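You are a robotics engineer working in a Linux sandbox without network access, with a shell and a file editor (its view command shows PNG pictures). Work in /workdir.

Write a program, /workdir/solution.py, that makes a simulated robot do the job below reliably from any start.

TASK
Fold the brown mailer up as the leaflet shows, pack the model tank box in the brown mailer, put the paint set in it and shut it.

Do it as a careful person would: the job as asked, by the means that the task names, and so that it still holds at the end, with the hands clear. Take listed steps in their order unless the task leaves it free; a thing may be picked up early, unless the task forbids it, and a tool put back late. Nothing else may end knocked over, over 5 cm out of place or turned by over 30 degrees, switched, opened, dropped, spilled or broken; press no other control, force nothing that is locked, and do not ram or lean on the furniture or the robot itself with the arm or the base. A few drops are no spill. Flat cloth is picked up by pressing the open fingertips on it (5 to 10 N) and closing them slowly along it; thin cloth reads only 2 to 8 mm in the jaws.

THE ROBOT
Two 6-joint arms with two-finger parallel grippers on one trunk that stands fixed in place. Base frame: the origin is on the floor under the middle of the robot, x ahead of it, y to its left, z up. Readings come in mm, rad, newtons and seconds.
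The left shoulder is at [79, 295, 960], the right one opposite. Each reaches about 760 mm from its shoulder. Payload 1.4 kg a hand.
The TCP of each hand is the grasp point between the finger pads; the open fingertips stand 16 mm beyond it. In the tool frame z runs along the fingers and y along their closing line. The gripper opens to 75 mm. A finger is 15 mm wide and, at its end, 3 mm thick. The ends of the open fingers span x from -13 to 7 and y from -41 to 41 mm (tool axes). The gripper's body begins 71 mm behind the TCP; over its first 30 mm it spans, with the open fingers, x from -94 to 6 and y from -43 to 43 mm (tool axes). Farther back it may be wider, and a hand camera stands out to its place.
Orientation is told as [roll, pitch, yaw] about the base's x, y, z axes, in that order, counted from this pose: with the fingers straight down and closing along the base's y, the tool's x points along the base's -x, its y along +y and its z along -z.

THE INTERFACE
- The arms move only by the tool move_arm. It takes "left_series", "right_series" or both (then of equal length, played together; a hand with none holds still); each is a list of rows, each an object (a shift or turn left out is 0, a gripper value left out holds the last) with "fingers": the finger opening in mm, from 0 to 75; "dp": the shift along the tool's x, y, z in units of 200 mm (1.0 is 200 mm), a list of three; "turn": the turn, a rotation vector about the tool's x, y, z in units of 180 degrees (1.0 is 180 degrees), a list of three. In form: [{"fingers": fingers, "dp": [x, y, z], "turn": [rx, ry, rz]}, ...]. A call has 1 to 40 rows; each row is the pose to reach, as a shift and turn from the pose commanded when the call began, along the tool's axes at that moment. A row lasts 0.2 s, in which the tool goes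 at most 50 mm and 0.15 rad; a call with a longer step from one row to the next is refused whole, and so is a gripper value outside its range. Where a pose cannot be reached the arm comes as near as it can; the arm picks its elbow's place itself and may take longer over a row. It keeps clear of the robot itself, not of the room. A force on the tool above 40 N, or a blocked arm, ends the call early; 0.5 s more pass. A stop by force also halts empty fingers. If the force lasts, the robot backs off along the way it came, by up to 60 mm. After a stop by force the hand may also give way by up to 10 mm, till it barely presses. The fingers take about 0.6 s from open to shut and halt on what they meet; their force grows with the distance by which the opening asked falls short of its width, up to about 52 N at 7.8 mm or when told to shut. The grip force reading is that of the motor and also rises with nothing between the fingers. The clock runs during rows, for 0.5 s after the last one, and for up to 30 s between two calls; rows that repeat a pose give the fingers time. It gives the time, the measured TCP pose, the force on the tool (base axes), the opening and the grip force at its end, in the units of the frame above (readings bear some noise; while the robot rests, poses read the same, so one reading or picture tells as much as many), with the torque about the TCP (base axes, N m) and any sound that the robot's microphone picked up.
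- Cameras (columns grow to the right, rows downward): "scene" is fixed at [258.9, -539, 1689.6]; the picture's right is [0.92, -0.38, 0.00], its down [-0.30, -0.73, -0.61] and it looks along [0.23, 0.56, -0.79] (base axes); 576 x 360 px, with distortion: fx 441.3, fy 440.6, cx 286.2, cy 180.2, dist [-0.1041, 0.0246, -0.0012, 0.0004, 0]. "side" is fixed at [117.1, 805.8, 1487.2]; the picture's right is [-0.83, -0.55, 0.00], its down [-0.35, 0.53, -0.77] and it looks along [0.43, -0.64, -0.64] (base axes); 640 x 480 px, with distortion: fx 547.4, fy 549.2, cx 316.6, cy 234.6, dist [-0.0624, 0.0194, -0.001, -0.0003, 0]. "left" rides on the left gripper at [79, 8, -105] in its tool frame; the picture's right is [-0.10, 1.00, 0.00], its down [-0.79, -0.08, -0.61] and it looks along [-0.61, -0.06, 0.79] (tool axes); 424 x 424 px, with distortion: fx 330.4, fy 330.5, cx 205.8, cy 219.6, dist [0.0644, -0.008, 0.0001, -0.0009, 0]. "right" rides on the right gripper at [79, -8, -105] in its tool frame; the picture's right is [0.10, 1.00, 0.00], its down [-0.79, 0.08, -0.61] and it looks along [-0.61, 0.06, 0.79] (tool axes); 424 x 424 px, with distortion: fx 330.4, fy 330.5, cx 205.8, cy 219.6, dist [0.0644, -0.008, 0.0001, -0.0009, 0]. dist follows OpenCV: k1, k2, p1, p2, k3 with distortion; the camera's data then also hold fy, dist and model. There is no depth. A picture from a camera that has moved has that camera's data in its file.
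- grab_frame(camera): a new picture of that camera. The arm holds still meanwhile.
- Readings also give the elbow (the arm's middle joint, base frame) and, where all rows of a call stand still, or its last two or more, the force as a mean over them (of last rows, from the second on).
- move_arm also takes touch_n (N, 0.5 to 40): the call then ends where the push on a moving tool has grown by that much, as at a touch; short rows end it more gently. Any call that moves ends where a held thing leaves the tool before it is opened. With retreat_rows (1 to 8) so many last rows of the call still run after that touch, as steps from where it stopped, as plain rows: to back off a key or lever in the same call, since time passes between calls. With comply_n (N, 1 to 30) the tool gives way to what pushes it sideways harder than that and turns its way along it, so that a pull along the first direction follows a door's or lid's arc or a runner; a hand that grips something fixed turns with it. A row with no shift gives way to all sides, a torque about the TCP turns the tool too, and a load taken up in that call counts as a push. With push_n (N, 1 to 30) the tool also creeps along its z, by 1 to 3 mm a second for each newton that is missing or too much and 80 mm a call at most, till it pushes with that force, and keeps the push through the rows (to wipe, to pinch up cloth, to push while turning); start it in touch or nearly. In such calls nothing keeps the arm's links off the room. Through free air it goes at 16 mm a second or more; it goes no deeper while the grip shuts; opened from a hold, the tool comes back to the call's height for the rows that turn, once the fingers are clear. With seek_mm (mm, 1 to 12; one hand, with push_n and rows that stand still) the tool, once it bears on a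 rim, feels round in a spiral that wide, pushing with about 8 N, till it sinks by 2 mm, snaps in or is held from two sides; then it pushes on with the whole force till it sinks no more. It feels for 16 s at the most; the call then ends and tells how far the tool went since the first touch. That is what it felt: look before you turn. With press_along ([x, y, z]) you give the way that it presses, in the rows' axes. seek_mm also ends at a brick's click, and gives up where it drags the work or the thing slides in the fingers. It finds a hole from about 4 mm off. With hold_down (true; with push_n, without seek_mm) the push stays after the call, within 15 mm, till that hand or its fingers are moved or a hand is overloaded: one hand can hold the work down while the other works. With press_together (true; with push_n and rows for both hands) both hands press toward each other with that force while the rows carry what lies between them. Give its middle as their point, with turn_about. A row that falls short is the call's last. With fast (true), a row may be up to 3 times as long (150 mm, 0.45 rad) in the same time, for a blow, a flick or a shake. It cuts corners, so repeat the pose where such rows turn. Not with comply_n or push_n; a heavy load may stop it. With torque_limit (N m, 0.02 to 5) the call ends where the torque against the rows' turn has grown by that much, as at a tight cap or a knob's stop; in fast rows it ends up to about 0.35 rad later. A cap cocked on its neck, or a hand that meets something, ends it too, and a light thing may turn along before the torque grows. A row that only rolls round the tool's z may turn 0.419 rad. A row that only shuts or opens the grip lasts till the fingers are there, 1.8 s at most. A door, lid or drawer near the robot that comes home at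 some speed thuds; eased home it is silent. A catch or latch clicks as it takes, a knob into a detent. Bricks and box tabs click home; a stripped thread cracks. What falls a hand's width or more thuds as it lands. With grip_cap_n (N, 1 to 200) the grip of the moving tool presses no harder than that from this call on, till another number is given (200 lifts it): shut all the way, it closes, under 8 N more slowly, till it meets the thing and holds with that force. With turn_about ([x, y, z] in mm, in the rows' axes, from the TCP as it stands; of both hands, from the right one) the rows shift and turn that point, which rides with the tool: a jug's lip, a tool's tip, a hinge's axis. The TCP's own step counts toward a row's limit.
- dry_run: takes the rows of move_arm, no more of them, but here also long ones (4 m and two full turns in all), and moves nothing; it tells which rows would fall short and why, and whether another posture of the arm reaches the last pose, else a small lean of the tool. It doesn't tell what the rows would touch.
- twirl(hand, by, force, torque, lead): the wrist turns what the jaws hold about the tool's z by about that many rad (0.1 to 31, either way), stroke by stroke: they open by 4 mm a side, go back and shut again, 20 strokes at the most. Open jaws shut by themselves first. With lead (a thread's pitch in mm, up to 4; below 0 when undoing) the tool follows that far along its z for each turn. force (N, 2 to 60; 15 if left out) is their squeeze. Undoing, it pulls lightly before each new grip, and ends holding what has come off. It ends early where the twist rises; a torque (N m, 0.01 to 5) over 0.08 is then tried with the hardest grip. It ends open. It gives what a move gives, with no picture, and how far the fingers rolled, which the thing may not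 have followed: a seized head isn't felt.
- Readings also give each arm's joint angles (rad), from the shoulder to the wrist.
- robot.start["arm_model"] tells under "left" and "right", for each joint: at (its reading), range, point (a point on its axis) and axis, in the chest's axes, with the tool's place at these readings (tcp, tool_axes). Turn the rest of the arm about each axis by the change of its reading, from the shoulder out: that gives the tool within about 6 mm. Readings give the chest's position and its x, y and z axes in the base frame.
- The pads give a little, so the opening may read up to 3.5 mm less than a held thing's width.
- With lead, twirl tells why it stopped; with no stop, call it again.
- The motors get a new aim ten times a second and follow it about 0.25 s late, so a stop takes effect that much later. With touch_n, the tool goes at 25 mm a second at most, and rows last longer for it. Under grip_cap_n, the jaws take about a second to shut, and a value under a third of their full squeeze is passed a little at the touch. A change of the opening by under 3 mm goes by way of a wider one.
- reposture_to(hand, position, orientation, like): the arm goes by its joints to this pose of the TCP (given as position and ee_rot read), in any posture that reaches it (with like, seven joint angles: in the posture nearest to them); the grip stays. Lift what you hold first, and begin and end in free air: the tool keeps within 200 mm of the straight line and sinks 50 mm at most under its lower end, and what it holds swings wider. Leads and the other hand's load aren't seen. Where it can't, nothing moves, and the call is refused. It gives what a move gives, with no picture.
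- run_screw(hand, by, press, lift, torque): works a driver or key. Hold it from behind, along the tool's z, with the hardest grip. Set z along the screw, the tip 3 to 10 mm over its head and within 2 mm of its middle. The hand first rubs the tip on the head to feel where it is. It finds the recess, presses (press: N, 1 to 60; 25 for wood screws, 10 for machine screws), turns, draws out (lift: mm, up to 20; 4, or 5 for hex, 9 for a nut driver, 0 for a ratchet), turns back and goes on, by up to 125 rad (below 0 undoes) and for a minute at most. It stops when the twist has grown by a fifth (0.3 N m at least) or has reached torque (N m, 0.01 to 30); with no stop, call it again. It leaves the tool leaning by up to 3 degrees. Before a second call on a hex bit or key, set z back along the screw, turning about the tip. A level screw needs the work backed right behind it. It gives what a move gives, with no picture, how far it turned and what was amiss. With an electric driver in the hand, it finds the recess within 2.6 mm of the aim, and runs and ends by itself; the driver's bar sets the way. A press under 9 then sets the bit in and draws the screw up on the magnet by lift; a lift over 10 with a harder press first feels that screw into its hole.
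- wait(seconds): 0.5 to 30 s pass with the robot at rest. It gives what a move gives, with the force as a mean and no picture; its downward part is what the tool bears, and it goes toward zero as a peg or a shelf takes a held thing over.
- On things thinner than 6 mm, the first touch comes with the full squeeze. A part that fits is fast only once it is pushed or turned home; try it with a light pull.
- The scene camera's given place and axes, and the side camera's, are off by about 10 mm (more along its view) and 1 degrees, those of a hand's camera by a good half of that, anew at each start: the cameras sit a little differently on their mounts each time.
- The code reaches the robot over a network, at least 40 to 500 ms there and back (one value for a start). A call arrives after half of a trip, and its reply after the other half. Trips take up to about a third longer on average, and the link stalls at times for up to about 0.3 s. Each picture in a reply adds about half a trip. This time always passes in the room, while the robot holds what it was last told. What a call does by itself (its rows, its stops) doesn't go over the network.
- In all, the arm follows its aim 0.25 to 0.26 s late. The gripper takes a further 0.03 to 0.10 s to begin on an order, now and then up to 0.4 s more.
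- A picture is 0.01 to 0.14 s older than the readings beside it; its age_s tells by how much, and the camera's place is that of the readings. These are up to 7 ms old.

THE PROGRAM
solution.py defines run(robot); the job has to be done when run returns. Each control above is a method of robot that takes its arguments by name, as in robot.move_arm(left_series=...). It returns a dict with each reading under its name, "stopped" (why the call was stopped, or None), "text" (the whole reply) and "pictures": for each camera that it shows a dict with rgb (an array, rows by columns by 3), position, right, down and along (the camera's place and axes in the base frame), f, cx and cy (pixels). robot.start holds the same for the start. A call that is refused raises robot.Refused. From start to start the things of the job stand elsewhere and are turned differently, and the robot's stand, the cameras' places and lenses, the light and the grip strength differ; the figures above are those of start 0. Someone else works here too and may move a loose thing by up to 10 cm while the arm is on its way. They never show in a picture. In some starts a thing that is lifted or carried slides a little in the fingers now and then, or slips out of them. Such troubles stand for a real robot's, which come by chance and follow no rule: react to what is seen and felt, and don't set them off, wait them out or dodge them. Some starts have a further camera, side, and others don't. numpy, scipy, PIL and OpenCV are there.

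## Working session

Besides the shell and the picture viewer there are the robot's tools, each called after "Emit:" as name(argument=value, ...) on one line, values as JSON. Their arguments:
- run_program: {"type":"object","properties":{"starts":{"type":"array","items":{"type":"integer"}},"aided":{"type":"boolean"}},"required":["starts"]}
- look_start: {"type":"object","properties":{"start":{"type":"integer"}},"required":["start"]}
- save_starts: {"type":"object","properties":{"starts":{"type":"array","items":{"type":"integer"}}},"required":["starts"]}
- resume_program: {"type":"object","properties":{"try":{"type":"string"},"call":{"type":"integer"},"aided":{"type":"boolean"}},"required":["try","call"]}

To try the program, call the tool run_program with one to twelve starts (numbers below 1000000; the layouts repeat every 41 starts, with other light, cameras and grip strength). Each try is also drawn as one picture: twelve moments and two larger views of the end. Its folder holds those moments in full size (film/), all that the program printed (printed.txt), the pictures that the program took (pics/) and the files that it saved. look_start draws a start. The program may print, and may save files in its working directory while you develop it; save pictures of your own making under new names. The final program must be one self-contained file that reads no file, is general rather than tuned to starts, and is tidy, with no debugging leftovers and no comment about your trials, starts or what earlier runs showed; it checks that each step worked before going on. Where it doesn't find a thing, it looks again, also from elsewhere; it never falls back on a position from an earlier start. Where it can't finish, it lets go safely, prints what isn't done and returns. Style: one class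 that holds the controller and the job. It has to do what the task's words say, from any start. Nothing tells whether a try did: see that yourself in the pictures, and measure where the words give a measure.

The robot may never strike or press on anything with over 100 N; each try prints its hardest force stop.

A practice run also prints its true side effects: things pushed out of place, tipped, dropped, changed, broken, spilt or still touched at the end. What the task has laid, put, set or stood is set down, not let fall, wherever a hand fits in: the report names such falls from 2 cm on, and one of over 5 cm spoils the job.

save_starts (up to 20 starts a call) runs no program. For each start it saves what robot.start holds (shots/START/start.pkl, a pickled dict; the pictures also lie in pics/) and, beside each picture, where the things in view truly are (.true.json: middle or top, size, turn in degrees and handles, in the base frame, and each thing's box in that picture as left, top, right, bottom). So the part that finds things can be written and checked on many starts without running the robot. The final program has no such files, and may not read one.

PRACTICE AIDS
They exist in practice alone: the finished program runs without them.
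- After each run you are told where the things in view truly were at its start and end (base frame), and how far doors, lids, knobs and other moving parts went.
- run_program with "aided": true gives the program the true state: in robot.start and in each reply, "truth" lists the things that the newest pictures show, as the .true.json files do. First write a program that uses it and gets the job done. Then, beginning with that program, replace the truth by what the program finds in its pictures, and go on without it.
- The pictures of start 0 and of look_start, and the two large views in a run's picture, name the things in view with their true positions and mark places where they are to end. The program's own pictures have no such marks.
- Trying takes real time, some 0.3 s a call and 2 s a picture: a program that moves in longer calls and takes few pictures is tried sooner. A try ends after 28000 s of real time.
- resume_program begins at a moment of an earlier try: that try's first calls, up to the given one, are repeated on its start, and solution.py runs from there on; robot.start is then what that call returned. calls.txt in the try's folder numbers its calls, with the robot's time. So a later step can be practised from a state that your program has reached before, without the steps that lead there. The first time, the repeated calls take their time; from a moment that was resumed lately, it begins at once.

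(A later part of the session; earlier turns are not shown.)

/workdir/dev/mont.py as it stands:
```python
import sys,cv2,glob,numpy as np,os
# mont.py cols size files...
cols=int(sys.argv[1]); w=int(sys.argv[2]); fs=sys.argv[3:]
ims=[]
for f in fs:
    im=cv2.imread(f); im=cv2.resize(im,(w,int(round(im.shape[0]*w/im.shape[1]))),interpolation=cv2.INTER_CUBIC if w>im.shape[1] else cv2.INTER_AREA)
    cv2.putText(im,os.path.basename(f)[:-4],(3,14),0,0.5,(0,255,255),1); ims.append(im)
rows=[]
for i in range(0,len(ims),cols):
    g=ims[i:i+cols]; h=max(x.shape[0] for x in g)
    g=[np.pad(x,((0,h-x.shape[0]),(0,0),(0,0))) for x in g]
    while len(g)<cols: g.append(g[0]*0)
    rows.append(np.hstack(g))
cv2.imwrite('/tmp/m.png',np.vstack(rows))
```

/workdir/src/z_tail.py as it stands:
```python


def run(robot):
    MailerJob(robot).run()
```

```bash
cd /workdir; cat dev/harness.py dev/common.py dev/s8.py dev/mk.py dev/mock.py dev/go.sh dev/scan.py; cat dev/s4.py dev/s7.py
```

```text
import pickle,base64,zlib,time,traceback,sys
np.set_printoptions(precision=1,suppress=True,linewidth=220)
TN={'front':'front wall','back':'back wall','lid':'lid','tuck':'tuck flap'}
for _h in HANDS: TN.update({f'{_h} {a}':f'{_h} {b}' for a,b in(('front ear','front ear'),('back ear','back ear'),('outer','outer wall'),('top','wall top'),('inner','inner wall'),('wing','lid wing'))})
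def short(n): return ''.join(w[0] for w in n.split()) if ' ' in n else n
class Spy:
    def __init__(s,robot,n=0): s.r=robot; s.n=n; s.start=robot.start; s.Refused=robot.Refused; s.truth=robot.start.get('truth',[])
    def __getattr__(s,k):
        def f(**kw):
            r=getattr(s.r,k)(**kw); s.n+=1; s.truth=r.get('truth',s.truth)
            for l in r['text'].split('\n'):
                if k!='grab_frame' and k!='dry_run' and (not l.startswith(('left_','right_','chest','clock','stopped: no','stopped: None')) and 'joints allow' not in l and 'stops so far' not in l and l.strip()): print('  TXT',s.n,l[:300])
            return r
        return f
class Dev(MailerJob):
    log=[]; saves={}; bias=(2,2.5)
    def T(s): return {t['name'].replace('brown mailer ',''):t for t in s.robot.truth}
    def peek(s,cam='side'):
        if MOCK: return
        s.snap(cam)
    def st(s,tag='',cam=None):
        if MOCK: return
        if cam: s.peek(cam)
        T=s.T(); m=T.get('brown mailer')
        print(f"[{s.robot.n} t{s.reading['clock']:.0f}]",tag,(m['centre'],m['yaw'],m['tilt']) if m else None,' '.join(f"{short(n)}={T[t]['now']:.1f}" for n,t in TN.items() if t in T and abs(T[t]['now'])>.7))
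    def sync(s,doubt=2):
        if MOCK: return
        T=s.T(); m=T.get('brown mailer')
        if m:
            s.place(frame(turn(Z,m['yaw']),np.add(m['centre'],(*s.bias,0))),doubt)
        for n,t in TN.items():
            if t in T: s.expect(n,T[t]['now'],.5)
    def tip(s,h,at=TIP,tag='',base=None):
        if MOCK: return
        B=inverse(s.side(h) if base is None else base); a=np.array(at)*[1,np.sign(np.linalg.det(B[:3,:3])),1]
        p=carry(B@s.tool(h),a); w=carry(B@s.here(h).pose,a)
        print('    ',tag,h,'tip',p,'miss',p-w,'rot',np.degrees(rotvec(B[:3,:3]@s.tool(h)[:3,:3]@s.here(h).pose[:3,:3].T@B[:3,:3].T)),'F',B[:3,:3]@s.reading[h+'_contact_force'],'op',s.reading[h+'_opening'],s.reading[h+'_grip_force'])
    def snap(s,camera):
        shot=MailerJob.snap(s,camera); r=s.reading
        s.log.append(dict(n=s.robot.n,camera=camera,shot={k:v for k,v in shot.items() if k in('camera','pose','rgb','focal','centre','dist','joints','opening')},truth=s.robot.truth,state=s.state.copy(),spread=s.spread.copy(),opening=dict(s.opening),joints=dict(s.joints),where=[f.name for f in traceback.extract_stack()[-5:-1]]))
        return shot
    def resync(s):
        if MOCK: return
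        for h in HANDS:
            P=s.aim[h]
            if P[2,3]>900 and not s.wrench[h].any():
                s.reading=s.robot.reposture_to(hand=h,position=P[:3,3].tolist(),orientation=Rotation.from_matrix(P[:3,:3]@DOWN).as_euler('xyz').tolist()); print('resync',h,s.read_pose(h)[:3,3]-P[:3,3])
    def save(s,tag):
        s.saves[tag]=(s.robot.n,pickle.dumps({k:v for k,v in s.__dict__.items() if k not in('robot','reading','panels','marks','index')})); print('== checkpoint',tag,'call',s.robot.n)
def run(robot):
    d=Dev(Spy(robot)); t=time.time()
    if STATE: d.__dict__.update(pickle.loads(zlib.decompress(base64.b64decode(STATE)))); d.robot.n=CALL; d.resync()
    try: script(d)
    except Trouble as e: print('TROUBLE',e); print(''.join(traceback.format_tb(e.__traceback__)[1:4])); d.st('at trouble')
    finally:
        if not MOCK: pickle.dump(d.saves,open('saves.pkl','wb')); pickle.dump((d.log,robot.start.get('arm_model')),open('log.pkl','wb')); print('real s',round(time.time()-t))
def inner(g): return (5,g/2,15.3)
def outer(g): return (5,-g/2,15.3)
def flap(a,r,th,off=0):
    "off>0: towards the outside (underside)"
    c,s=polar(th); return np.array([a,r*c+off*s,1.5+r*s-off*c])
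def rot(pitch,roll): return MailerJob.tilted(0,(V,pitch),(U,roll))
def pinch(d,h,C,a,length,pitch,roll,cap=10,F=12,r0=-3,back=13,tag=''):
    g0=length+back; g=min(75,g0+7); p=np.array([a,-back,3.]); at=inner(g)
    d.travel(**{h:d.spot(C,p+[0,0,20],rot(pitch,r0),g,at)}); d.settle(h)
    p[2]+=d.land(h,d.spot(C,p,rot(pitch,r0),g,at,push=(0,0,-F))); d.tip(h,at,f'press {p[2]:.1f}',C)
    d.move(cap=cap,**{h:d.spot(C,p,rot(pitch,r0),g0-15,inner(g0-2),push=(0,0,-F))})
    g=d.grip(h,g0-15); d.tip(h,inner(g),'shut',C)
    if MOCK: g=g0-2
    d.move(**{h:d.spot(C,p,rot(pitch,roll),g0-15,inner(g),push=(0,0,-F))}); d.tip(h,inner(d.reading[h+'_opening']),'rolled',C); d.st('rolled',h)
    d.grip(h,75); d.leave(h,d.here(h,(0,0,30))); d.st('pinched '+tag,h)
def hold(d,h,u,v,pitch=25,lean=0,g=50,F=12,yaw=0):
    B=d.side(h); R=d.tilted(yaw,(V,pitch),(U,lean)); at=(5,0,15.3)
    d.travel(**{h:d.spot(B,(u,v,25),R,g,at)}); d.land(h,d.spot(B,(u,v,3),R,g,at,push=(0,0,-F))); d.tip(h,at,'hold')
def unhold(d,h): d.leave(h,d.here(h,(0,0,30)))
def fork(d,h,C,a,length,a0,pitch,angle,depth=20,g=40):
    R=rot(pitch,angle-90); c,s=polar(angle); e=flap(a,length,a0,1.5)
    d0=min(depth,(e[2]-6)/s); P=lambda th,dd:flap(a,length,th,1.5)-dd*np.array([0,c,s])
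    d.travel(**{h:d.spot(C,P(a0,d0)+[0,d0*c+10,20],R,g,outer(g))})
    d.move(pace=10,**{h:d.spot(C,P(a0,d0)+[0,d0*c+10,0],R,g,outer(g))}); d.settle(h); d.tip(h,outer(g),'before',C)
    d.move(pace=6,**{h:d.spot(C,P(a0,d0),R,g,outer(g))}); d.settle(h); d.tip(h,outer(g),'under',C); d.st('under',h)
    gs=lambda th:3+d0*np.tan(np.radians(min(60,angle-th)))
    d.move(pace=8,cap=15,rest=2,**{h:[d.spot(C,P(a0,d0),R,gs(a0),outer(gs(a0)))]+[d.spot(C,P(th,d0),R,0,outer(gs(th))) for th in np.linspace(a0,angle,4)]}); d.tip(h,outer(3),'forked',C); d.st('forked',h)
    g=d.grip(h,0,cap=200); d.tip(h,outer(3),'firm',C)
    if g<0.5: raise Trouble('empty')
def setf(d,**f):
    for k,v in f.items():
        for n in d.index:
            if short(n)==k: d.expect(n,v,3)
def follow(d,h,name,steps,push=(0,0,0),**kw):
    "the hand stays fixed on the panel while the folds change"
    rel=inverse(d.panel_poses()[d.index[name]])@d.here(h).pose; path=[]
    for f in steps:
        setf(d,**f); path.append(Spot(d.panel_poses()[d.index[name]]@rel,d.opening[h],np.r_[push,0,0,0]))
    d.move(**{h:path},**kw)
X,Y=U,V
def hold(d,h,u,v,pitch=25,lean=0,g=50,F=20,yaw=0):
    B=d.side(h); R=d.tilted(yaw,(V,pitch),(U,lean)); at=(5,0,15.3)
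    d.travel(**{h:d.spot(B,(u,v,25),R,g,at)}); z=3+d.land(h,d.spot(B,(u,v,3),R,g,at,push=(0,0,-12))); d.tip(h,at,'hold')
    f=12+np.clip(F-d.reading[h+'_contact_force'][2],0,8)
    d.move(rest=1,**{h:d.spot(B,(u,v,z),R,g,at,push=(0,0,-f))}); d.tip(h,at,'hold')
def insist(d,h,C,p,R,g,at,F,n=3,tol=2,top=12):
    F=np.array(F,float)
    for k in range(n):
        d.move(pace=8,rest=1,**{h:d.spot(C,p,R,g,at,F)})
        a=np.array(at)*[1,np.sign(np.linalg.det(C[:3,:3])),1]; miss=carry(inverse(C)@d.tool(h),a)-p; d.tip(h,at,f'insist {F}',C)
        e=unit(F); m=miss@e
        if m>-tol: break
        F=e*min(top,np.linalg.norm(F)-0.35*m)
def nrm(th): c,s=polar(th); return np.array([0,-s,c])
def rad(th): c,s=polar(th); return np.array([0,c,s])
def raise_wall(d,h,C,a,a0,end,pitch=20,lean=18,g=45,L=60.3,T=5):
    R=rot(pitch,-lean); top=90-lean; e=flap(a,L,a0,1.5); at=outer(g)
    d0=min(14,(e[2]-4)/polar(top)[1]); P=lambda th,dd:flap(a,L,th,1.5)-dd*rad(top)
    d.travel(**{h:d.spot(C,P(a0,d0)+[0,10,22],R,g,at)}); d.move(pace=10,**{h:d.spot(C,P(a0,d0)+[0,7,0],R,g,at)}); d.settle(h); d.tip(h,at,'before',C)
    path=[d.spot(C,P(a0,d0),R,g,at,-3*rad(a0))]
    for th in np.linspace(a0,top,7)[1:]:
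        path.append(d.spot(C,P(th,np.interp(th,(30,top),(d0,14))),R,g,at,T*min(1,(th-a0)/30)*nrm(th)-np.interp(th,(30,60),(3,0))*rad(th)))
    d.move(pace=8,**{h:path}); d.tip(h,at,'arc',C); d.st('arc',h)
    r=L-14; T=T*L/r
    d.move(pace=8,**{h:[d.spot(C,flap(a,r,th,1.5),R,g,at,T*nrm(th)) for th in np.linspace(top,end,5)[1:]]})
    insist(d,h,C,flap(a,r,end,1.5),R,g,at,T*nrm(end)); d.st('end',h)
    d.move(pace=10,**{h:[d.spot(C,flap(a,r,th,1.5),R,g,at) for th in (end-15,end-35)]+[d.spot(C,flap(a,r,end-35,1.5)+30*rad(top),R,g,at)]}); d.st('free',h)
def give(d,h,p):
    "mm per N at the point"
    tool,axes,points=d.chain(h,d.joints[h]); J=np.cross(axes,p-points).T
    return J@np.diag(1/STIFFNESS)@J.T/1000
def tipin(d,h,C,at): return carry(inverse(C)@d.tool(h),np.array(at)*[1,np.sign(np.linalg.det(C[:3,:3])),1])
def bend(d,h,C,pts,ns,R,g,at,F=0,dF=None,top=12,more=2,tol=2.5,log=None):
    "through pts pushing along ns, closed loop on force"
    pts=list(pts); ns=list(ns); dF=list(dF if dF is not None else np.zeros(len(pts))); N=len(pts); out=[]
    for k in range(N+more):
        j=min(k,N-1); n=ns[j]; F=F+(dF[k] if k<N else 0)
        d.move(pace=10,**{h:d.spot(C,pts[j],R[j] if isinstance(R,list) else R,g,at,F*n)})
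        miss=tipin(d,h,C,at)-pts[j]; w=C[:3,:3]@n; c=w@give(d,h,carry(C,pts[j]))@w; lag=-miss@n
        out.append(f"{F:.1f}N {miss}")
        if log and not MOCK: d.st(out[-1],log)
        if k>=N-1 and lag<tol: break
        F=float(np.clip(F+lag/c,0,top))
    if not MOCK and not log: print('     bend',' | '.join(out))
    return F
def face(d,C,name,u,v,z=0,**f):
    "point (flat coords; z=0 outside) and inward normal in frame C, at these folds"
    st,sp=d.state.copy(),d.spread.copy(); setf(d,**f); P=inverse(C)@d.panel_poses()[d.index[name]]; d.state,d.spread=st,sp
    return carry(P,(u*(-1 if name.startswith('left') else 1),v,z)),P[:3,2]
def ear(d,h,which,end=110,lean=10):
    B=d.side(h); name=f'{h} {which} ear'; k=short(name); w=-1 if which=='front' else 1
    R=d.tilted(0,(V,45),(U,lean)); at=(3,0,15); es=[0,25,50,75,95,end]
    P=[face(d,B,name,121,w*84,-3,**{k:e}) for e in es]
    p0=P[0][0]+[0,w*30,0]
    d.travel(**{h:d.spot(B,p0+[15,0,40],R,0,at)}); d.move(pace=12,**{h:d.spot(B,p0,R,0,at)}); d.settle(h)
    F=bend(d,h,B,[p for p,n in P],[n for p,n in P],R,0,at,dF=[0,.5,.2,.2,.2,.2],top=4,log=h)
    d.move(pace=12,**{h:[d.spot(B,P[3][0],R,0,at),d.spot(B,P[3][0]+[45,0,30],R,0,at)]}); d.st('free',h)
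def side(d,h,v=10,pitch=12):
    C=d.crease(h+' outer',-X); c=h[0]; name=h+' inner'; a0=d.fold(name)+d.fold(h+' top')
    F=lambda o,t,i,r:face(d,C,name,156.1+r,v,0,**{c+'o':o,c+'t':t,c+'i':i})
    at=lambda g:(2,g/2+2,15.3); S=lambda p,axis,g,f=(0,0,0),o=None:d.spot(C,p,rot(pitch,axis-90),g if o is None else o,at(g),f)
    e=F(0,0,a0,60)[0]; p=e.copy(); p[2]=7.5
    d.travel(**{h:S(p+[0,12,22],40,0)}); d.move(pace=10,**{h:S(p+[0,10,0],40,0)}); d.settle(h); d.tip(h,at(0),'before',C)
    d.move(pace=8,**{h:S(p+[0,-12,0],40,0)}); d.tip(h,at(0),'under',C); d.st('under',h)
    W=[(15,6,6+a0),(40,11,11+a0),(65,16,16+a0),(86,22,22+a0),(88,40,38),(88,55,45)]
    for o,t,i in W:
        A=o+t+i; axis=np.clip(A-30,40,90); p,n=F(o,t,i,42)
        if A<53: p=F(o,t,i,60)[0]-20*rad(53)
        g=0 if A<160 else 70
        d.move(pace=15,**{h:S(p,axis,g,.7*n)}); d.tip(h,at(g),f'{o,t,i}',C); d.st('',h)
    for o,t,i in [(88,65,60),(90,75,72),(90,85,82)]:
        p,n=F(o,t,i,45); g=min(70,1.5-p[1]-2)
        d.move(pace=10,**{h:S(p,90,g)}); d.tip(h,at(g),f'{o,t,i}',C); d.st('',h)
    p,n=F(90,90,90,45)
    d.move(pace=10,cap=20,**{h:S(p,90,10,o=0)}); d.grip(h,0); d.tip(h,at(10),'pinch',C); d.st('',h)
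    d.grip(h,0,cap=200); d.tip(h,at(10),'hard',C); d.st('',h)
    d.grip(h,25); d.st('open',h); d.leave(h,d.here(h,(0,0,70))); d.st('up',h)
def script(d):
    A,B='right','left'; d.st('',B); d.sync()
    hold(d,B,55,15,pitch=35,g=50,F=14)
    ear(d,A,'front'); d.sync()
    if MOCK: setf(d,rfe=60)
    d.save('e1')
    side(d,A); d.sync(); d.park(A); unhold(d,B); d.park(B); d.st('','side'); d.save('s1')
"mk.py script [run tag] -> solution.py"
import sys,glob,pickle,zlib,base64
src=''.join(open(f).read() for f in sorted(glob.glob('/workdir/src/[a-y]_*.py')))
if sys.argv[1]=='final': open('/workdir/solution.py','w').write(src+open('/workdir/src/z_tail.py').read()); sys.exit()
st='STATE=None;CALL=0'
if len(sys.argv)>2:
    d=glob.glob(f'/workdir/runs/{sys.argv[2]}*')[0]; n,b=pickle.load(open(d+'/saves.pkl','rb'))[sys.argv[3]]; st=f"STATE={base64.b64encode(zlib.compress(b))!r};CALL={n}"; print('resume',d,n)
open('/workdir/solution.py','w').write(src+'\nMOCK=False;'+st+'\n'+open('/workdir/dev/harness.py').read()+open('/workdir/dev/common.py').read()+open(f'/workdir/dev/{sys.argv[1]}.py').read())
"offline dry run of solution.py with perfect arms: prints margins per call"
import sys,pickle,numpy as np,traceback
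G={}; exec(compile(open('/workdir/solution.py').read().replace('MOCK=False','MOCK=True'),'solution.py','exec'),G); globals().update({k:v for k,v in G.items() if not k.startswith('__')})
class Rb:
    class Refused(Exception): pass
    start=pickle.load(open('/workdir/shots/6/start.pkl','rb'))
def play(s,tracks,cap=None):
    N=len(next(iter(tracks.values()))); best={}; rep=[]
    for k in range(N):
        for h,t in tracks.items(): s.joints[h],s.opening[h],s.wrench[h]=t[k]
        for h in tracks:
            q=s.joints[h]; b=s.balls(h,q,s.opening[h]); g=s.gaps(h,q,s.opening[h]); e=s.arms[h]['range']; m=np.degrees(np.minimum(q-e[:,0],e[:,1]-q)); cg=s.card_gaps(b); nf=len(s.hull(h,0))-27
            B=best.setdefault(h,dict(j=np.full(6,999.),g=np.full(4,999.),c=np.full(17,999.),cb=np.full(17,999.),t=999))
            B['j']=np.minimum(B['j'],m); B['g']=np.minimum(B['g'],g); B['c']=np.minimum(B['c'],cg); B['cb']=np.minimum(B['cb'],s.card_gaps(b[nf:])); B['t']=min(B['t'],(b[nf:,2]-b[nf:,3]).min()-750)
    f=[x for x in traceback.extract_stack() if x.filename=='solution.py' and x.name not in('move','travel','grip','run','park')][-1]
    for h,B in best.items():
        j=B['j'].argmin(); nm=lambda c,t:','.join(f"{short(s.panels[i].name)}:{c[i]:.0f}" for i in np.argsort(c)[:4] if c[i]<t)
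        print(f"{f.name}:{f.lineno} {h[0]} n{N} J{JOINTS[j]+1}:{B['j'][j]:.0f}",f"room{B['g'][2]:.0f}"*int(B['g'][2]<40),f"ARM{B['g'][3]:.0f}"*int(B['g'][3]<40),f"bodytable{B['t']:.0f}"*int(B['t']<25),'fing',nm(B['c'],6),'| BODY '+nm(B['cb'],14) if B['cb'].min()<14 else '')
    s.reading=dict(s.reading); s.rows=getattr(s,'rows',0)+N+4
    for h in HANDS: s.reading[h+'_opening']=max(3,s.opening[h])
Dev.play=play; Dev.settle=lambda s,*h:None; Dev.read_joints=lambda s,h:s.joints[h] if hasattr(s,'joints') and h in s.joints else MailerJob.read_joints(s,h)
Dev.snap=lambda s,c:None; Dev.fit=lambda s,*a,**k:200; Dev.learn_fingertips=lambda s,*a:None; Dev.look=lambda s,*a,**k:True
if __name__=='__main__': G['run'](Rb())
cd /workdir; python dev/mk.py "$@" && python dev/mock.py | grep -E "TROUB|Error|File|room-|room1?[0-9] |ARM-|ARM1?[0-9] |J.:[0-9] |table-|table[0-9] |BODY"
import sys; sys.argv=['x']
exec(open('/workdir/dev/mock.py').read().split("if __name__")[0])
def job(x=400,y=0,yaw=-90,**folds):
    d=Dev(Spy(Rb())); d.place(frame(turn(Z,yaw),(x,y,750)),1)
    for h in HANDS: d.joints[h]=d.solve(h,frame(turn(Z,SIDE[h]*60)@DOWN,(300,-SIDE[h]*300,940)))[0]
    for k,v in folds.items():
        for n in d.index:
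            if short(n)==k: d.expect(n,v,1)
    return d
def chk(d,h,s,cards=False):
    q,m=d.solve(h,s.pose); e=d.arms[h]['range']; mm=np.degrees(np.minimum(q-e[:,0],e[:,1]-q)); b=d.balls(h,q,s.opening); nf=len(d.hull(h,0))-27
    if m==-1: return 'NOIK'
    r=d.room_gap(b); t=(b[nf:,2]-b[nf:,3]).min()-750; cb=d.card_gaps(b[nf:])
    return f"J{JOINTS[mm.argmin()]+1}:{mm.min():.0f}"+f" room{r:.0f}"*int(r<40)+f" tab{t:.0f}"*int(t<25)+(f" {short(d.panels[cb.argmin()].name)}{cb.min():.0f}"*int(cb.min()<15))
def script(d):
    A,B='right','left'; d.st('',A); d.sync()
    hold(d,B,40,-10)
    C=d.crease('right wing',-X); a=-12; g=45; R=rot(20,-50); e=flap(a,53,d.fold('right wing'),1.5); print(e)
    S=lambda v,z,g=g,o=None:d.spot(C,(a,v,z),R,g if o is None else o,outer(g))
    d.travel(**{A:S(63,28)}); d.move(pace=10,**{A:S(60,5)}); d.settle(A); d.tip(A,outer(g),'before',C)
    for v,z in ((46,5),(44,12),(35,16),(24,18),(24,24)):
        d.move(pace=6,**{A:S(v,z)}); d.tip(A,outer(g),'',C); d.st('',A)
    d.move(pace=8,cap=200,**{A:[S(24,24,20),S(24,24,3,0)]}); g=d.grip(A,0); d.tip(A,outer(3),'firm',C); d.st('f','side'); d.sync()
    if g<0.5: raise Trouble('empty')
    if MOCK: setf(d,rw=40)
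    d.save('w2')
    follow(d,A,'right wing',[dict(back=b,lid=0) for b in (10,20,30,40)],pace=15); d.st('up','side'); d.tip(A)
    for b,l in ((42,-10),(48,-20),(58,-32),(70,-45),(90,-60),(105,-70),(120,-80)):
        follow(d,A,'right wing',[dict(back=b,lid=l)],pace=10); d.st(f'{b} {l}','side'); d.tip(A)
    follow(d,A,'right wing',[dict(back=105,lid=-65),dict(back=90,lid=-50)],pace=10); d.grip(A,30); d.st('free','side')
def script(d):
    A,B='right','left'; d.st('',B); d.sync()
    hold(d,A,42,28,pitch=38,g=36)
    C=d.crease('front',Y); a=22; R=rot(35,-5); g=40; at=outer(g); r=46
    d.travel(**{B:d.spot(C,(a,62,60),R,g,at)}); d.move(pace=12,**{B:d.spot(C,(a,55,30),R,g,at)}); d.settle(B)
    rest=50
    for end,w in ((90,0),(90,0),(90,30),(110,0),(125,0),(140,0)):
        ths=np.arange(end,rest,-13)[::-1]
        d.move(pace=10,**{B:d.spot(C,flap(a,r,rest-12,1.5),R,g,at)})
        F=bend(d,B,C,[flap(a,r,t,1.5) for t in ths],[nrm(t) for t in ths],R,g,at,dF=[.8*(t<rest+45)+.3 for t in ths]); d.st(f'up {end}',B)
        if w and not MOCK: d.robot.wait(seconds=w); d.st('waited',B)
        rest=.66*(end-19)
        d.move(pace=10,**{B:[d.spot(C,flap(a,r,t,1.5),R,g,at,nrm(t)*F*k) for t,k in ((end-15,.5),(end-35,0),(rest-15,0))]}); d.st('free',B); d.sync(); C=d.crease('front',Y)
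        if not MOCK: rest=d.fold('front')
    d.leave(B,d.here(B,(-10,0,40))); d.park(B); unhold(d,A); d.park(A); d.save('f3')
```

View /workdir/start0/pics/000_scene.png

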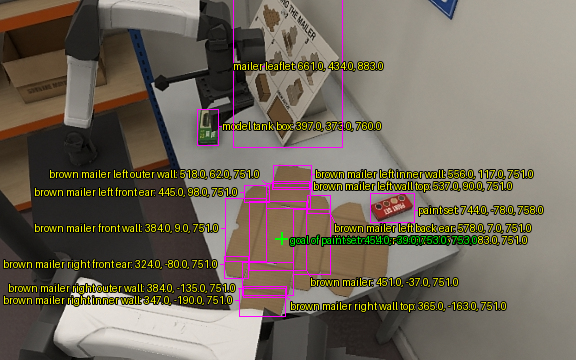

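```bash
cd /workdir; sed -i 's/def ear(d,h,which,end=110,lean=10):/def ear(d,h,which,end=110,lean=0):/' dev/common.py; python dev/mk.py s8 037 f2; python dev/mock.py
```

```text
resume /workdir/runs/037_start6 133
hold:739 l n10 J5:27    fing  
land:204 l n5 J6:56    fing base:-1 
land:206 l n3 J6:56    fing base:-1 
hold:741 l n3 J6:56    fing base:-1 
ear:791 r n11 J4:27    fing  
ear:791 r n4 J4:25 room29   fing  
bend:774 r n4 J4:26 room35   fing rfe:-4 
bend:774 r n2 J4:33    fing rfe:-1 
bend:774 r n2 J4:37    fing  
bend:774 r n2 J4:40    fing  
bend:774 r n2 J4:42    fing  
bend:774 r n1 J4:43    fing  
ear:793 r n7 J4:41    fing  
== checkpoint e1 call 133
side:799 r n15 J6:35    fing  
side:799 r n3 J6:35    fing  
side:800 r n3 J6:35    fing ri:-3 
side:806 r n3 J6:36    fing ri:1 
side:806 r n4 J6:38    fing  
side:806 r n6 J5:48    fing  
side:806 r n4 J5:36    fing  
side:806 r n2 J5:38    fing  
side:806 r n2 J5:43    fing  
side:809 r n3 J5:45    fing  
side:809 r n2 J5:48    fing  
side:809 r n2 J5:51    fing  
side:811 r n1 J5:53    fing  
side:811 r n1 J5:53    fing  
side:812 r n1 J5:53    fing  
side:813 r n1 J5:53    fing  
leave:211 r n7 J5:40    fing  
script:820 r n14 J5:19    fing  
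leave:211 l n6 J6:56    fing base:-1 
script:820 l n9 J5:22    fing  
== checkpoint s1 call 133
```

Emit:
resume_program(try="037_start6", call=133, aided=true)

```text
start 6: the program ran to its end; ended at 246 s after 61 calls; force stops 0; side effects: none; picture: runs/041_start6/film.png
truly, at the start (base frame, mm): brown mailer middle [359.0, -21.0, 751.0], turned -83.0 degrees; model tank box middle [369.0, 354.0, 760.0], turned -59.0 degrees; brown mailer inside top [363.0, -20.0, 753.0], turned -83.0 degrees; paint set middle [631.0, -86.0, 758.0], turned -169.0 degrees; brown mailer left wall top middle [342.0, 131.0, 751.0], turned to -0.0 degrees (shut 90.0, open 0.0); brown mailer right front ear middle [292.0, -137.0, 751.0], turned to -0.0 degrees (shut 90.0, open 0.0); brown mailer left inner wall middle [338.0, 164.0, 751.0], turned to -0.0 degrees (shut 90.0, open 0.0); brown mailer left outer wall middle [346.0, 97.0, 751.0], turned to 0.0 degrees (shut 90.0, open 0.0); brown mailer right outer wall middle [373.0, -139.0, 751.0], turned to 0.0 degrees (shut 90.0, open 0.0); brown mailer left front ear middle [267.0, 77.0, 751.0], turned to -0.0 degrees (shut 90.0, open 0.0); brown mailer front wall middle [278.0, -30.0, 751.0], turned to 0.0 degrees (shut 90.0, open 0.0); brown mailer right wall top middle [377.0, -173.0, 751.0], turned to -0.0 degrees (shut 90.0, open 0.0); brown mailer right inner wall middle [381.0, -206.0, 751.0], turned to -0.0 degrees (shut 90.0, open 0.0); brown mailer left back ear middle [427.0, 95.0, 751.0], turned to 0.0 degrees (shut 90.0, open 0.0); brown mailer right back ear middle [452.0, -119.0, 751.0], turned to 0.0 degrees (shut 90.0, open 0.0); brown mailer back wall middle [441.0, -12.0, 751.0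], turned to -0.0 degrees (shut 90.0, open 0.0)
truly, at the end (base frame, mm): brown mailer middle [402.0, -14.0, 751.0], turned -97.0 degrees; model tank box middle [369.0, 354.0, 760.0], turned -59.0 degrees; brown mailer inside top [405.0, -15.0, 753.0], turned -97.0 degrees; paint set middle [660.0, -131.0, 758.0], turned -156.0 degrees; brown mailer right wall top middle [387.0, -136.0, 806.0], turned to 25.3 degrees (shut 90.0, open 0.0); brown mailer right inner wall middle [390.0, -110.0, 822.0], turned to 71.7 degrees (shut 90.0, open 0.0); brown mailer left inner wall middle [423.0, 170.0, 755.0], turned to 5.4 degrees (shut 90.0, open 0.0); brown mailer right front ear middle [331.0, -102.0, 786.0], turned to 61.8 degrees (shut 90.0, open 0.0); brown mailer left front ear middle [341.0, 101.0, 771.0], turned to 0.1 degrees (shut 90.0, open 0.0); brown mailer right outer wall middle [389.0, -119.0, 777.0], turned to 56.4 degrees (shut 90.0, open 0.0); brown mailer left wall top middle [419.0, 137.0, 752.0], turned to 0.5 degrees (shut 90.0, open 0.0); brown mailer left outer wall middle [415.0, 104.0, 752.0], turned to 0.1 degrees (shut 90.0, open 0.0); brown mailer right back ear middle [469.0, -131.0, 752.0], turned to 0.3 degrees (shut 90.0, open 0.0); mailer leaflet middle [587.0, 417.0, 883.0], turned -94.0 degrees; brown mailer left back ear middle [494.0, 83.0, 752.0], turned to 0.3 degrees (shut 90.0, open 0.0); brown mailer front wall middle [328.0, -6.0, 771.0], turned to 41.4 degrees (shut 90.0, open 0.0)
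truly, parts that move: brown mailer left wall top turns from 90 (shut) to 0 (open) degrees: -0 at the start, -0 to 0.5 on the way, 0.5 at the end; brown mailer right front ear turns from 90 (shut) to 0 (open) degrees: -0 at the start, -1 to 115.9 on the way, 61.8 at the end; brown mailer left inner wall turns from 90 (shut) to 0 (open) degrees: -0 at the start, -0 to 5.4 on the way, 5.4 at the end; brown mailer left outer wall turns from 90 (shut) to 0 (open) degrees: 0 at the start, 0 to 0.2 on the way, 0.1 at the end; brown mailer right outer wall turns from 90 (shut) to 0 (open) degrees: 0 at the start, 0 to 105.4 on the way, 56.4 at the end; brown mailer left front ear turns from 90 (shut) to 0 (open) degrees: -0 at the start, -0 to 0.1 on the way, 0.1 at the end; brown mailer front wall turns from 90 (shut) to 0 (open) degrees: 0 at the start, 0 to 70.8 on the way, 41.4 at the end; brown mailer right wall top turns from 90 (shut) to 0 (open) degrees: -0 at the start, -0.7 to 54.6 on the way, 25.3 at the end
.4 83.1] miss [ 0.8  2.  -2.7] rot [ 0.3 -0.6 -0.1] F [ 0.3  0.3 -3.3] op 0.0 0.0
[167 t221]  ([402.0, -14.0, 751.0], -97.0, 0) front=49.8 li=5.4 rfe=58.3 ro=35.1 rt=10.2 ri=29.6
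     (65, 16, np.float64(27.5)) right tip [-10.8  18.  101. ] miss [-0.8  3.  -2.7] rot [ 0.7  0.  -0.4] F [3.1 4.1 0.4] op 0.0 0.1
[169 t223]  ([402.0, -14.0, 751.0], -97.0, 0) front=47.3 li=5.4 rfe=70.7 ro=64.9 rt=10.1 ri=29.3
     (86, 22, np.float64(33.5)) right tip [-11.2 -26.4  94.6] miss [-1.2  3.4 -1.5] rot [ 0.7  0.1 -0.4] F [3.9 4.5 0.8] op 0.0 0.1
[171 t224]  ([402.0, -14.0, 751.0], -97.0, 0) front=46.8 li=5.4 rfe=94.4 ro=93.1 rt=9.8 ri=29.0
     (88, 40, 38) right tip [-12.1 -48.4  82.4] miss [-2.1 -6.1  3. ] rot [-0.6  0.7  0.2] F [-2.9 -2.9  3. ] op 70.1 0.0
[173 t226]  ([402.0, -14.0, 751.0], -97.0, 0) front=46.5 li=5.4 rfe=111.9 ro=105.3 rt=13.7 ri=35.7
     (88, 55, 45) right tip [-12.4 -51.7  65.9] miss [-2.4 -6.7  3.7] rot [-1.4  0.6 -0. ] F [-0.2 -0.1  3.2] op 70.1 0.5
[175 t227]  ([402.0, -14.0, 751.0], -97.0, 0) front=46.2 li=5.4 rfe=110.8 ro=104.5 rt=18.5 ri=60.8
     (88, 65, 60) right tip [-13.9 -44.8  45. ] miss [-3.9 -2.4  2.7] rot [-0.6  0.2 -0.4] F [-1.3 -0.1  1.6] op 52.2 0.2
[177 t229]  ([402.0, -14.0, 751.0], -97.0, 0) front=45.4 li=5.4 rfe=106.1 ro=101.2 rt=17.3 ri=99.7
     (90, 75, 72) right tip [-15.7 -35.6  34.9] miss [-5.7 -3.4  7.5] rot [-0.5  0.7  0.1] F [ 1.4 -0.1  4.2] op 35.0 2.1
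[179 t230]  ([402.0, -14.0, 751.0], -97.0, 0) front=43.1 li=5.4 rfe=92.3 ro=91.9 rt=17.8 ri=122.7
     (90, 85, 82) right tip [-15.5 -22.2  30.1] miss [-5.5 -3.9 10.4] rot [-0.3  0.9  0.3] F [-1.6 -0.9  7. ] op 24.1 8.0
[181 t231]  ([402.0, -14.0, 751.0], -97.0, 0) front=42.1 li=5.4 rfe=89.6 ro=90.1 rt=27.1 ri=128.0
     pinch right tip [-16.1 -13.2  28.3] miss [-6.1 -5.  10.7] rot [-1.   1.3  0.3] F [-1.8 -2.1  5.2] op 12.5 12.9
[184 t233]  ([402.0, -14.0, 751.0], -97.0, 0) front=41.7 li=5.4 rfe=89.6 ro=90.2 rt=47.0 ri=125.1
     hard right tip [-15.9 -10.9  27.7] miss [-5.9 -2.7 10.1] rot [-0.7  1.2  0.6] F [-1.   0.1  2.5] op 8.1 40.7
[186 t234]  ([402.0, -14.0, 751.0], -97.0, 0) front=41.6 li=5.4 rfe=89.4 ro=90.1 rt=54.6 ri=124.7
[188 t235] open ([402.0, -14.0, 751.0], -97.0, 0) front=41.4 li=5.4 rfe=88.4 ro=88.7 rt=46.5 ri=117.2
[190 t238] up ([401.0, -14.0, 751.0], -97.0, 0) front=41.4 li=5.4 rfe=62.6 ro=57.4 rt=25.3 ri=72.4
[194 t246]  ([402.0, -14.0, 751.0], -97.0, 0) front=41.4 li=5.4 rfe=61.8 ro=56.4 rt=25.3 ri=71.7
== checkpoint s1 call 194
real s 163
```

```bash
cd /workdir; cat runs/041_start6/printed.txt | cut -c1-220; ls runs/041_start6/pics runs/041_start6/film
```

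```text
resync left [ 0.6 -1.9  0.6]
[135 t184]  ([402.0, -14.0, 751.0], -97.0, 0) front=52.0 rfe=-1.0 ri=12.2 rw=10.9
     hold left tip [57.1 11.1  2.2] miss [ 2.  -3.8 -2. ] rot [-0.3 -0.5  0. ] F [ 0.4  0.7 10.2] op 50.9 0.0
     hold left tip [57.4 10.2  1.7] miss [ 2.4 -4.8 -2.6] rot [-0.5 -0.6  0. ] F [ 0.4 -0.5 15.3] op 50.9 0.2
[145 t199] 0.0N [ -0.2 -11.9  -2. ] ([402.0, -14.0, 751.0], -97.0, 0) front=51.3 li=5.4 lw=11.3 rfe=1.2 ri=12.2
[147 t200] 1.8N [-0.5 -2.4 -0.1] ([402.0, -14.0, 751.0], -97.0, 0) front=68.8 li=5.4 lw=11.3 rfe=17.7 ri=12.2
[149 t202] 2.1N [-1.1  2.3 -0.4] ([402.0, -14.0, 751.0], -97.0, 0) front=70.8 li=5.4 rfe=48.2 ri=12.2
[151 t203] 2.1N [-1.4  2.7 -0.2] ([402.0, -14.0, 751.0], -97.0, 0) front=54.4 li=5.4 rfe=83.4 ri=12.2
[153 t204] 2.0N [-3.1  0.1 -1.3] ([402.0, -14.0, 751.0], -97.0, 0) front=53.1 li=5.4 rfe=103.9 ri=12.2
[155 t205] 1.3N [-1.5 -0.1 -2.1] ([402.0, -14.0, 751.0], -97.0, 0) front=53.1 li=5.4 rfe=115.9 ri=12.2
[157 t207] free ([402.0, -14.0, 751.0], -97.0, 0) front=49.8 li=5.4 lw=11.3 rfe=58.3 ri=12.2
== checkpoint e1 call 157
     before right tip [-10.4 137.5   7.3] miss [-0.4  0.6 -0.2] rot [ 0.1  0.1 -0.2] F [-1.   0.1 -2.2] op 0.0 0.0
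     under right tip [-11.2 117.6   6.1] miss [-1.2  2.7 -1.4] rot [ 0.4  0.  -0.4] F [-1.9  2.5 -1.7] op 0.0 0.1
[163 t218] under ([402.0, -14.0, 751.0], -97.0, 0) front=49.8 li=5.4 rfe=58.3 rt=1.3 ri=15.4
     (15, 6, np.float64(17.5)) right tip [-10.3 103.2  38.3] miss [-0.3  2.1 -1.7] rot [ 0.4  0.1 -0.5] F [-2.9  1.4 -2.1] op 0.0 0.1
[165 t219]  ([402.0, -14.0, 751.0], -97.0, 0) front=49.8 li=5.4 rfe=58.3 ro=8.9 rt=6.8 ri=24.9
     (40, 11, np.float64(22.5)) right tip [-9.2 66.4 83.1] miss [ 0.8  2.  -2.7] rot [ 0.3 -0.6 -0.1] F [ 0.3  0.3 -3.3] op 0.0 0.0
[167 t221]  ([402.0, -14.0, 751.0], -97.0, 0) front=49.8 li=5.4 rfe=58.3 ro=35.1 rt=10.2 ri=29.6
     (65, 16, np.float64(27.5)) right tip [-10.8  18.  101. ] miss [-0.8  3.  -2.7] rot [ 0.7  0.  -0.4] F [3.1 4.1 0.4] op 0.0 0.1
[169 t223]  ([402.0, -14.0, 751.0], -97.0, 0) front=47.3 li=5.4 rfe=70.7 ro=64.9 rt=10.1 ri=29.3
     (86, 22, np.float64(33.5)) right tip [-11.2 -26.4  94.6] miss [-1.2  3.4 -1.5] rot [ 0.7  0.1 -0.4] F [3.9 4.5 0.8] op 0.0 0.1
[171 t224]  ([402.0, -14.0, 751.0], -97.0, 0) front=46.8 li=5.4 rfe=94.4 ro=93.1 rt=9.8 ri=29.0
     (88, 40, 38) right tip [-12.1 -48.4  82.4] miss [-2.1 -6.1  3. ] rot [-0.6  0.7  0.2] F [-2.9 -2.9  3. ] op 70.1 0.0
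[173 t226]  ([402.0, -14.0, 751.0], -97.0, 0) front=46.5 li=5.4 rfe=111.9 ro=105.3 rt=13.7 ri=35.7
     (88, 55, 45) right tip [-12.4 -51.7  65.9] miss [-2.4 -6.7  3.7] rot [-1.4  0.6 -0. ] F [-0.2 -0.1  3.2] op 70.1 0.5
[175 t227]  ([402.0, -14.0, 751.0], -97.0, 0) front=46.2 li=5.4 rfe=110.8 ro=104.5 rt=18.5 ri=60.8
     (88, 65, 60) right tip [-13.9 -44.8  45. ] miss [-3.9 -2.4  2.7] rot [-0.6  0.2 -0.4] F [-1.3 -0.1  1.6] op 52.2 0.2
[177 t229]  ([402.0, -14.0, 751.0], -97.0, 0) front=45.4 li=5.4 rfe=106.1 ro=101.2 rt=17.3 ri=99.7
     (90, 75, 72) right tip [-15.7 -35.6  34.9] miss [-5.7 -3.4  7.5] rot [-0.5  0.7  0.1] F [ 1.4 -0.1  4.2] op 35.0 2.1
[179 t230]  ([402.0, -14.0, 751.0], -97.0, 0) front=43.1 li=5.4 rfe=92.3 ro=91.9 rt=17.8 ri=122.7
     (90, 85, 82) right tip [-15.5 -22.2  30.1] miss [-5.5 -3.9 10.4] rot [-0.3  0.9  0.3] F [-1.6 -0.9  7. ] op 24.1 8.0
[181 t231]  ([402.0, -14.0, 751.0], -97.0, 0) front=42.1 li=5.4 rfe=89.6 ro=90.1 rt=27.1 ri=128.0
     pinch right tip [-16.1 -13.2  28.3] miss [-6.1 -5.  10.7] rot [-1.   1.3  0.3] F [-1.8 -2.1  5.2] op 12.5 12.9
[184 t233]  ([402.0, -14.0, 751.0], -97.0, 0) front=41.7 li=5.4 rfe=89.6 ro=90.2 rt=47.0 ri=125.1
     hard right tip [-15.9 -10.9  27.7] miss [-5.9 -2.7 10.1] rot [-0.7  1.2  0.6] F [-1.   0.1  2.5] op 8.1 40.7
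[186 t234]  ([402.0, -14.0, 751.0], -97.0, 0) front=41.6 li=5.4 rfe=89.4 ro=90.1 rt=54.6 ri=124.7
[188 t235] open ([402.0, -14.0, 751.0], -97.0, 0) front=41.4 li=5.4 rfe=88.4 ro=88.7 rt=46.5 ri=117.2
[190 t238] up ([401.0, -14.0, 751.0], -97.0, 0) front=41.4 li=5.4 rfe=62.6 ro=57.4 rt=25.3 ri=72.4
[194 t246]  ([402.0, -14.0, 751.0], -97.0, 0) front=41.4 li=5.4 rfe=61.8 ro=56.4 rt=25.3 ri=71.7
== checkpoint s1 call 194
real s 163
runs/041_start6/film:
00_182s.png
01_194s.png
02_194s.png
03_205s.png
04_205s.png
05_216s.png
06_216s.png
07_229s.png
08_229s.png
09_242s.png
10_242s.png
11_246s.png

runs/041_start6/pics:
167_left.json
167_left.png
178_right.json
178_right.png
180_right.json
180_right.png
182_right.json
182_right.png
184_right.json
184_right.png
186_right.json
186_right.png
189_right.json
189_right.png
191_right.json
191_right.png
198_right.json
198_right.png
200_right.json
200_right.png
202_right.json
202_right.png
204_right.json
204_right.png
206_right.json
206_right.png
208_right.json
208_right.png
210_right.json
210_right.png
213_right.json
213_right.png
215_right.json
215_right.png
217_right.json
217_right.png
220_right.json
220_right.png
222_right.json
222_right.png
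224_right.json
224_right.png
226_right.json
226_right.png
231_side.json
231_side.png
```

View /workdir/runs/041_start6/film.png

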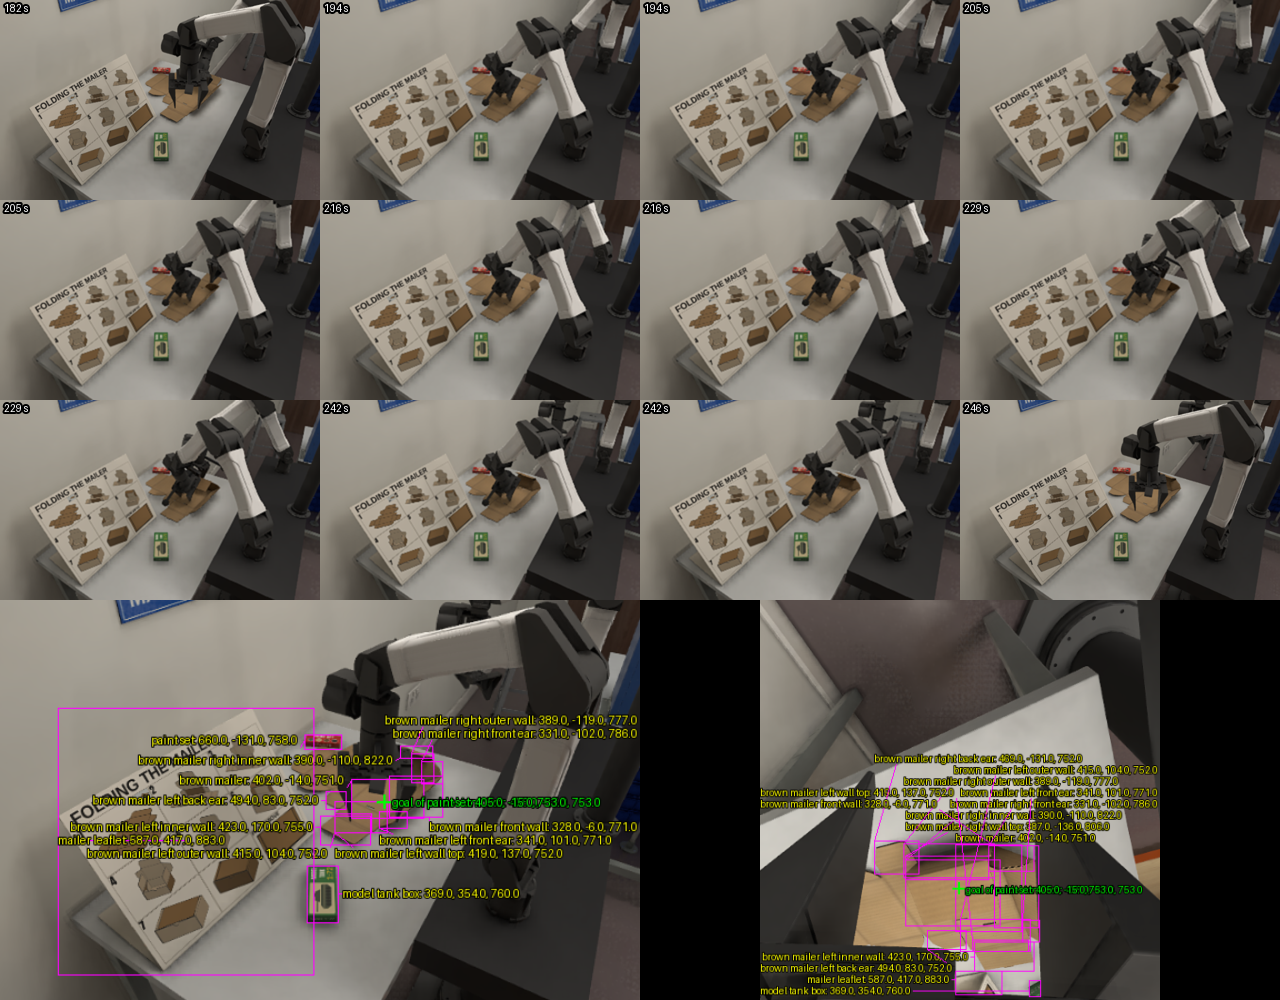

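```bash
cd /workdir/runs/041_start6/pics; python ../../../dev/mont.py 4 400 191_right.png 206_right.png 210_right.png 213_right.png 215_right.png 220_right.png 224_right.png 226_right.png
```

```text
(no output)
```

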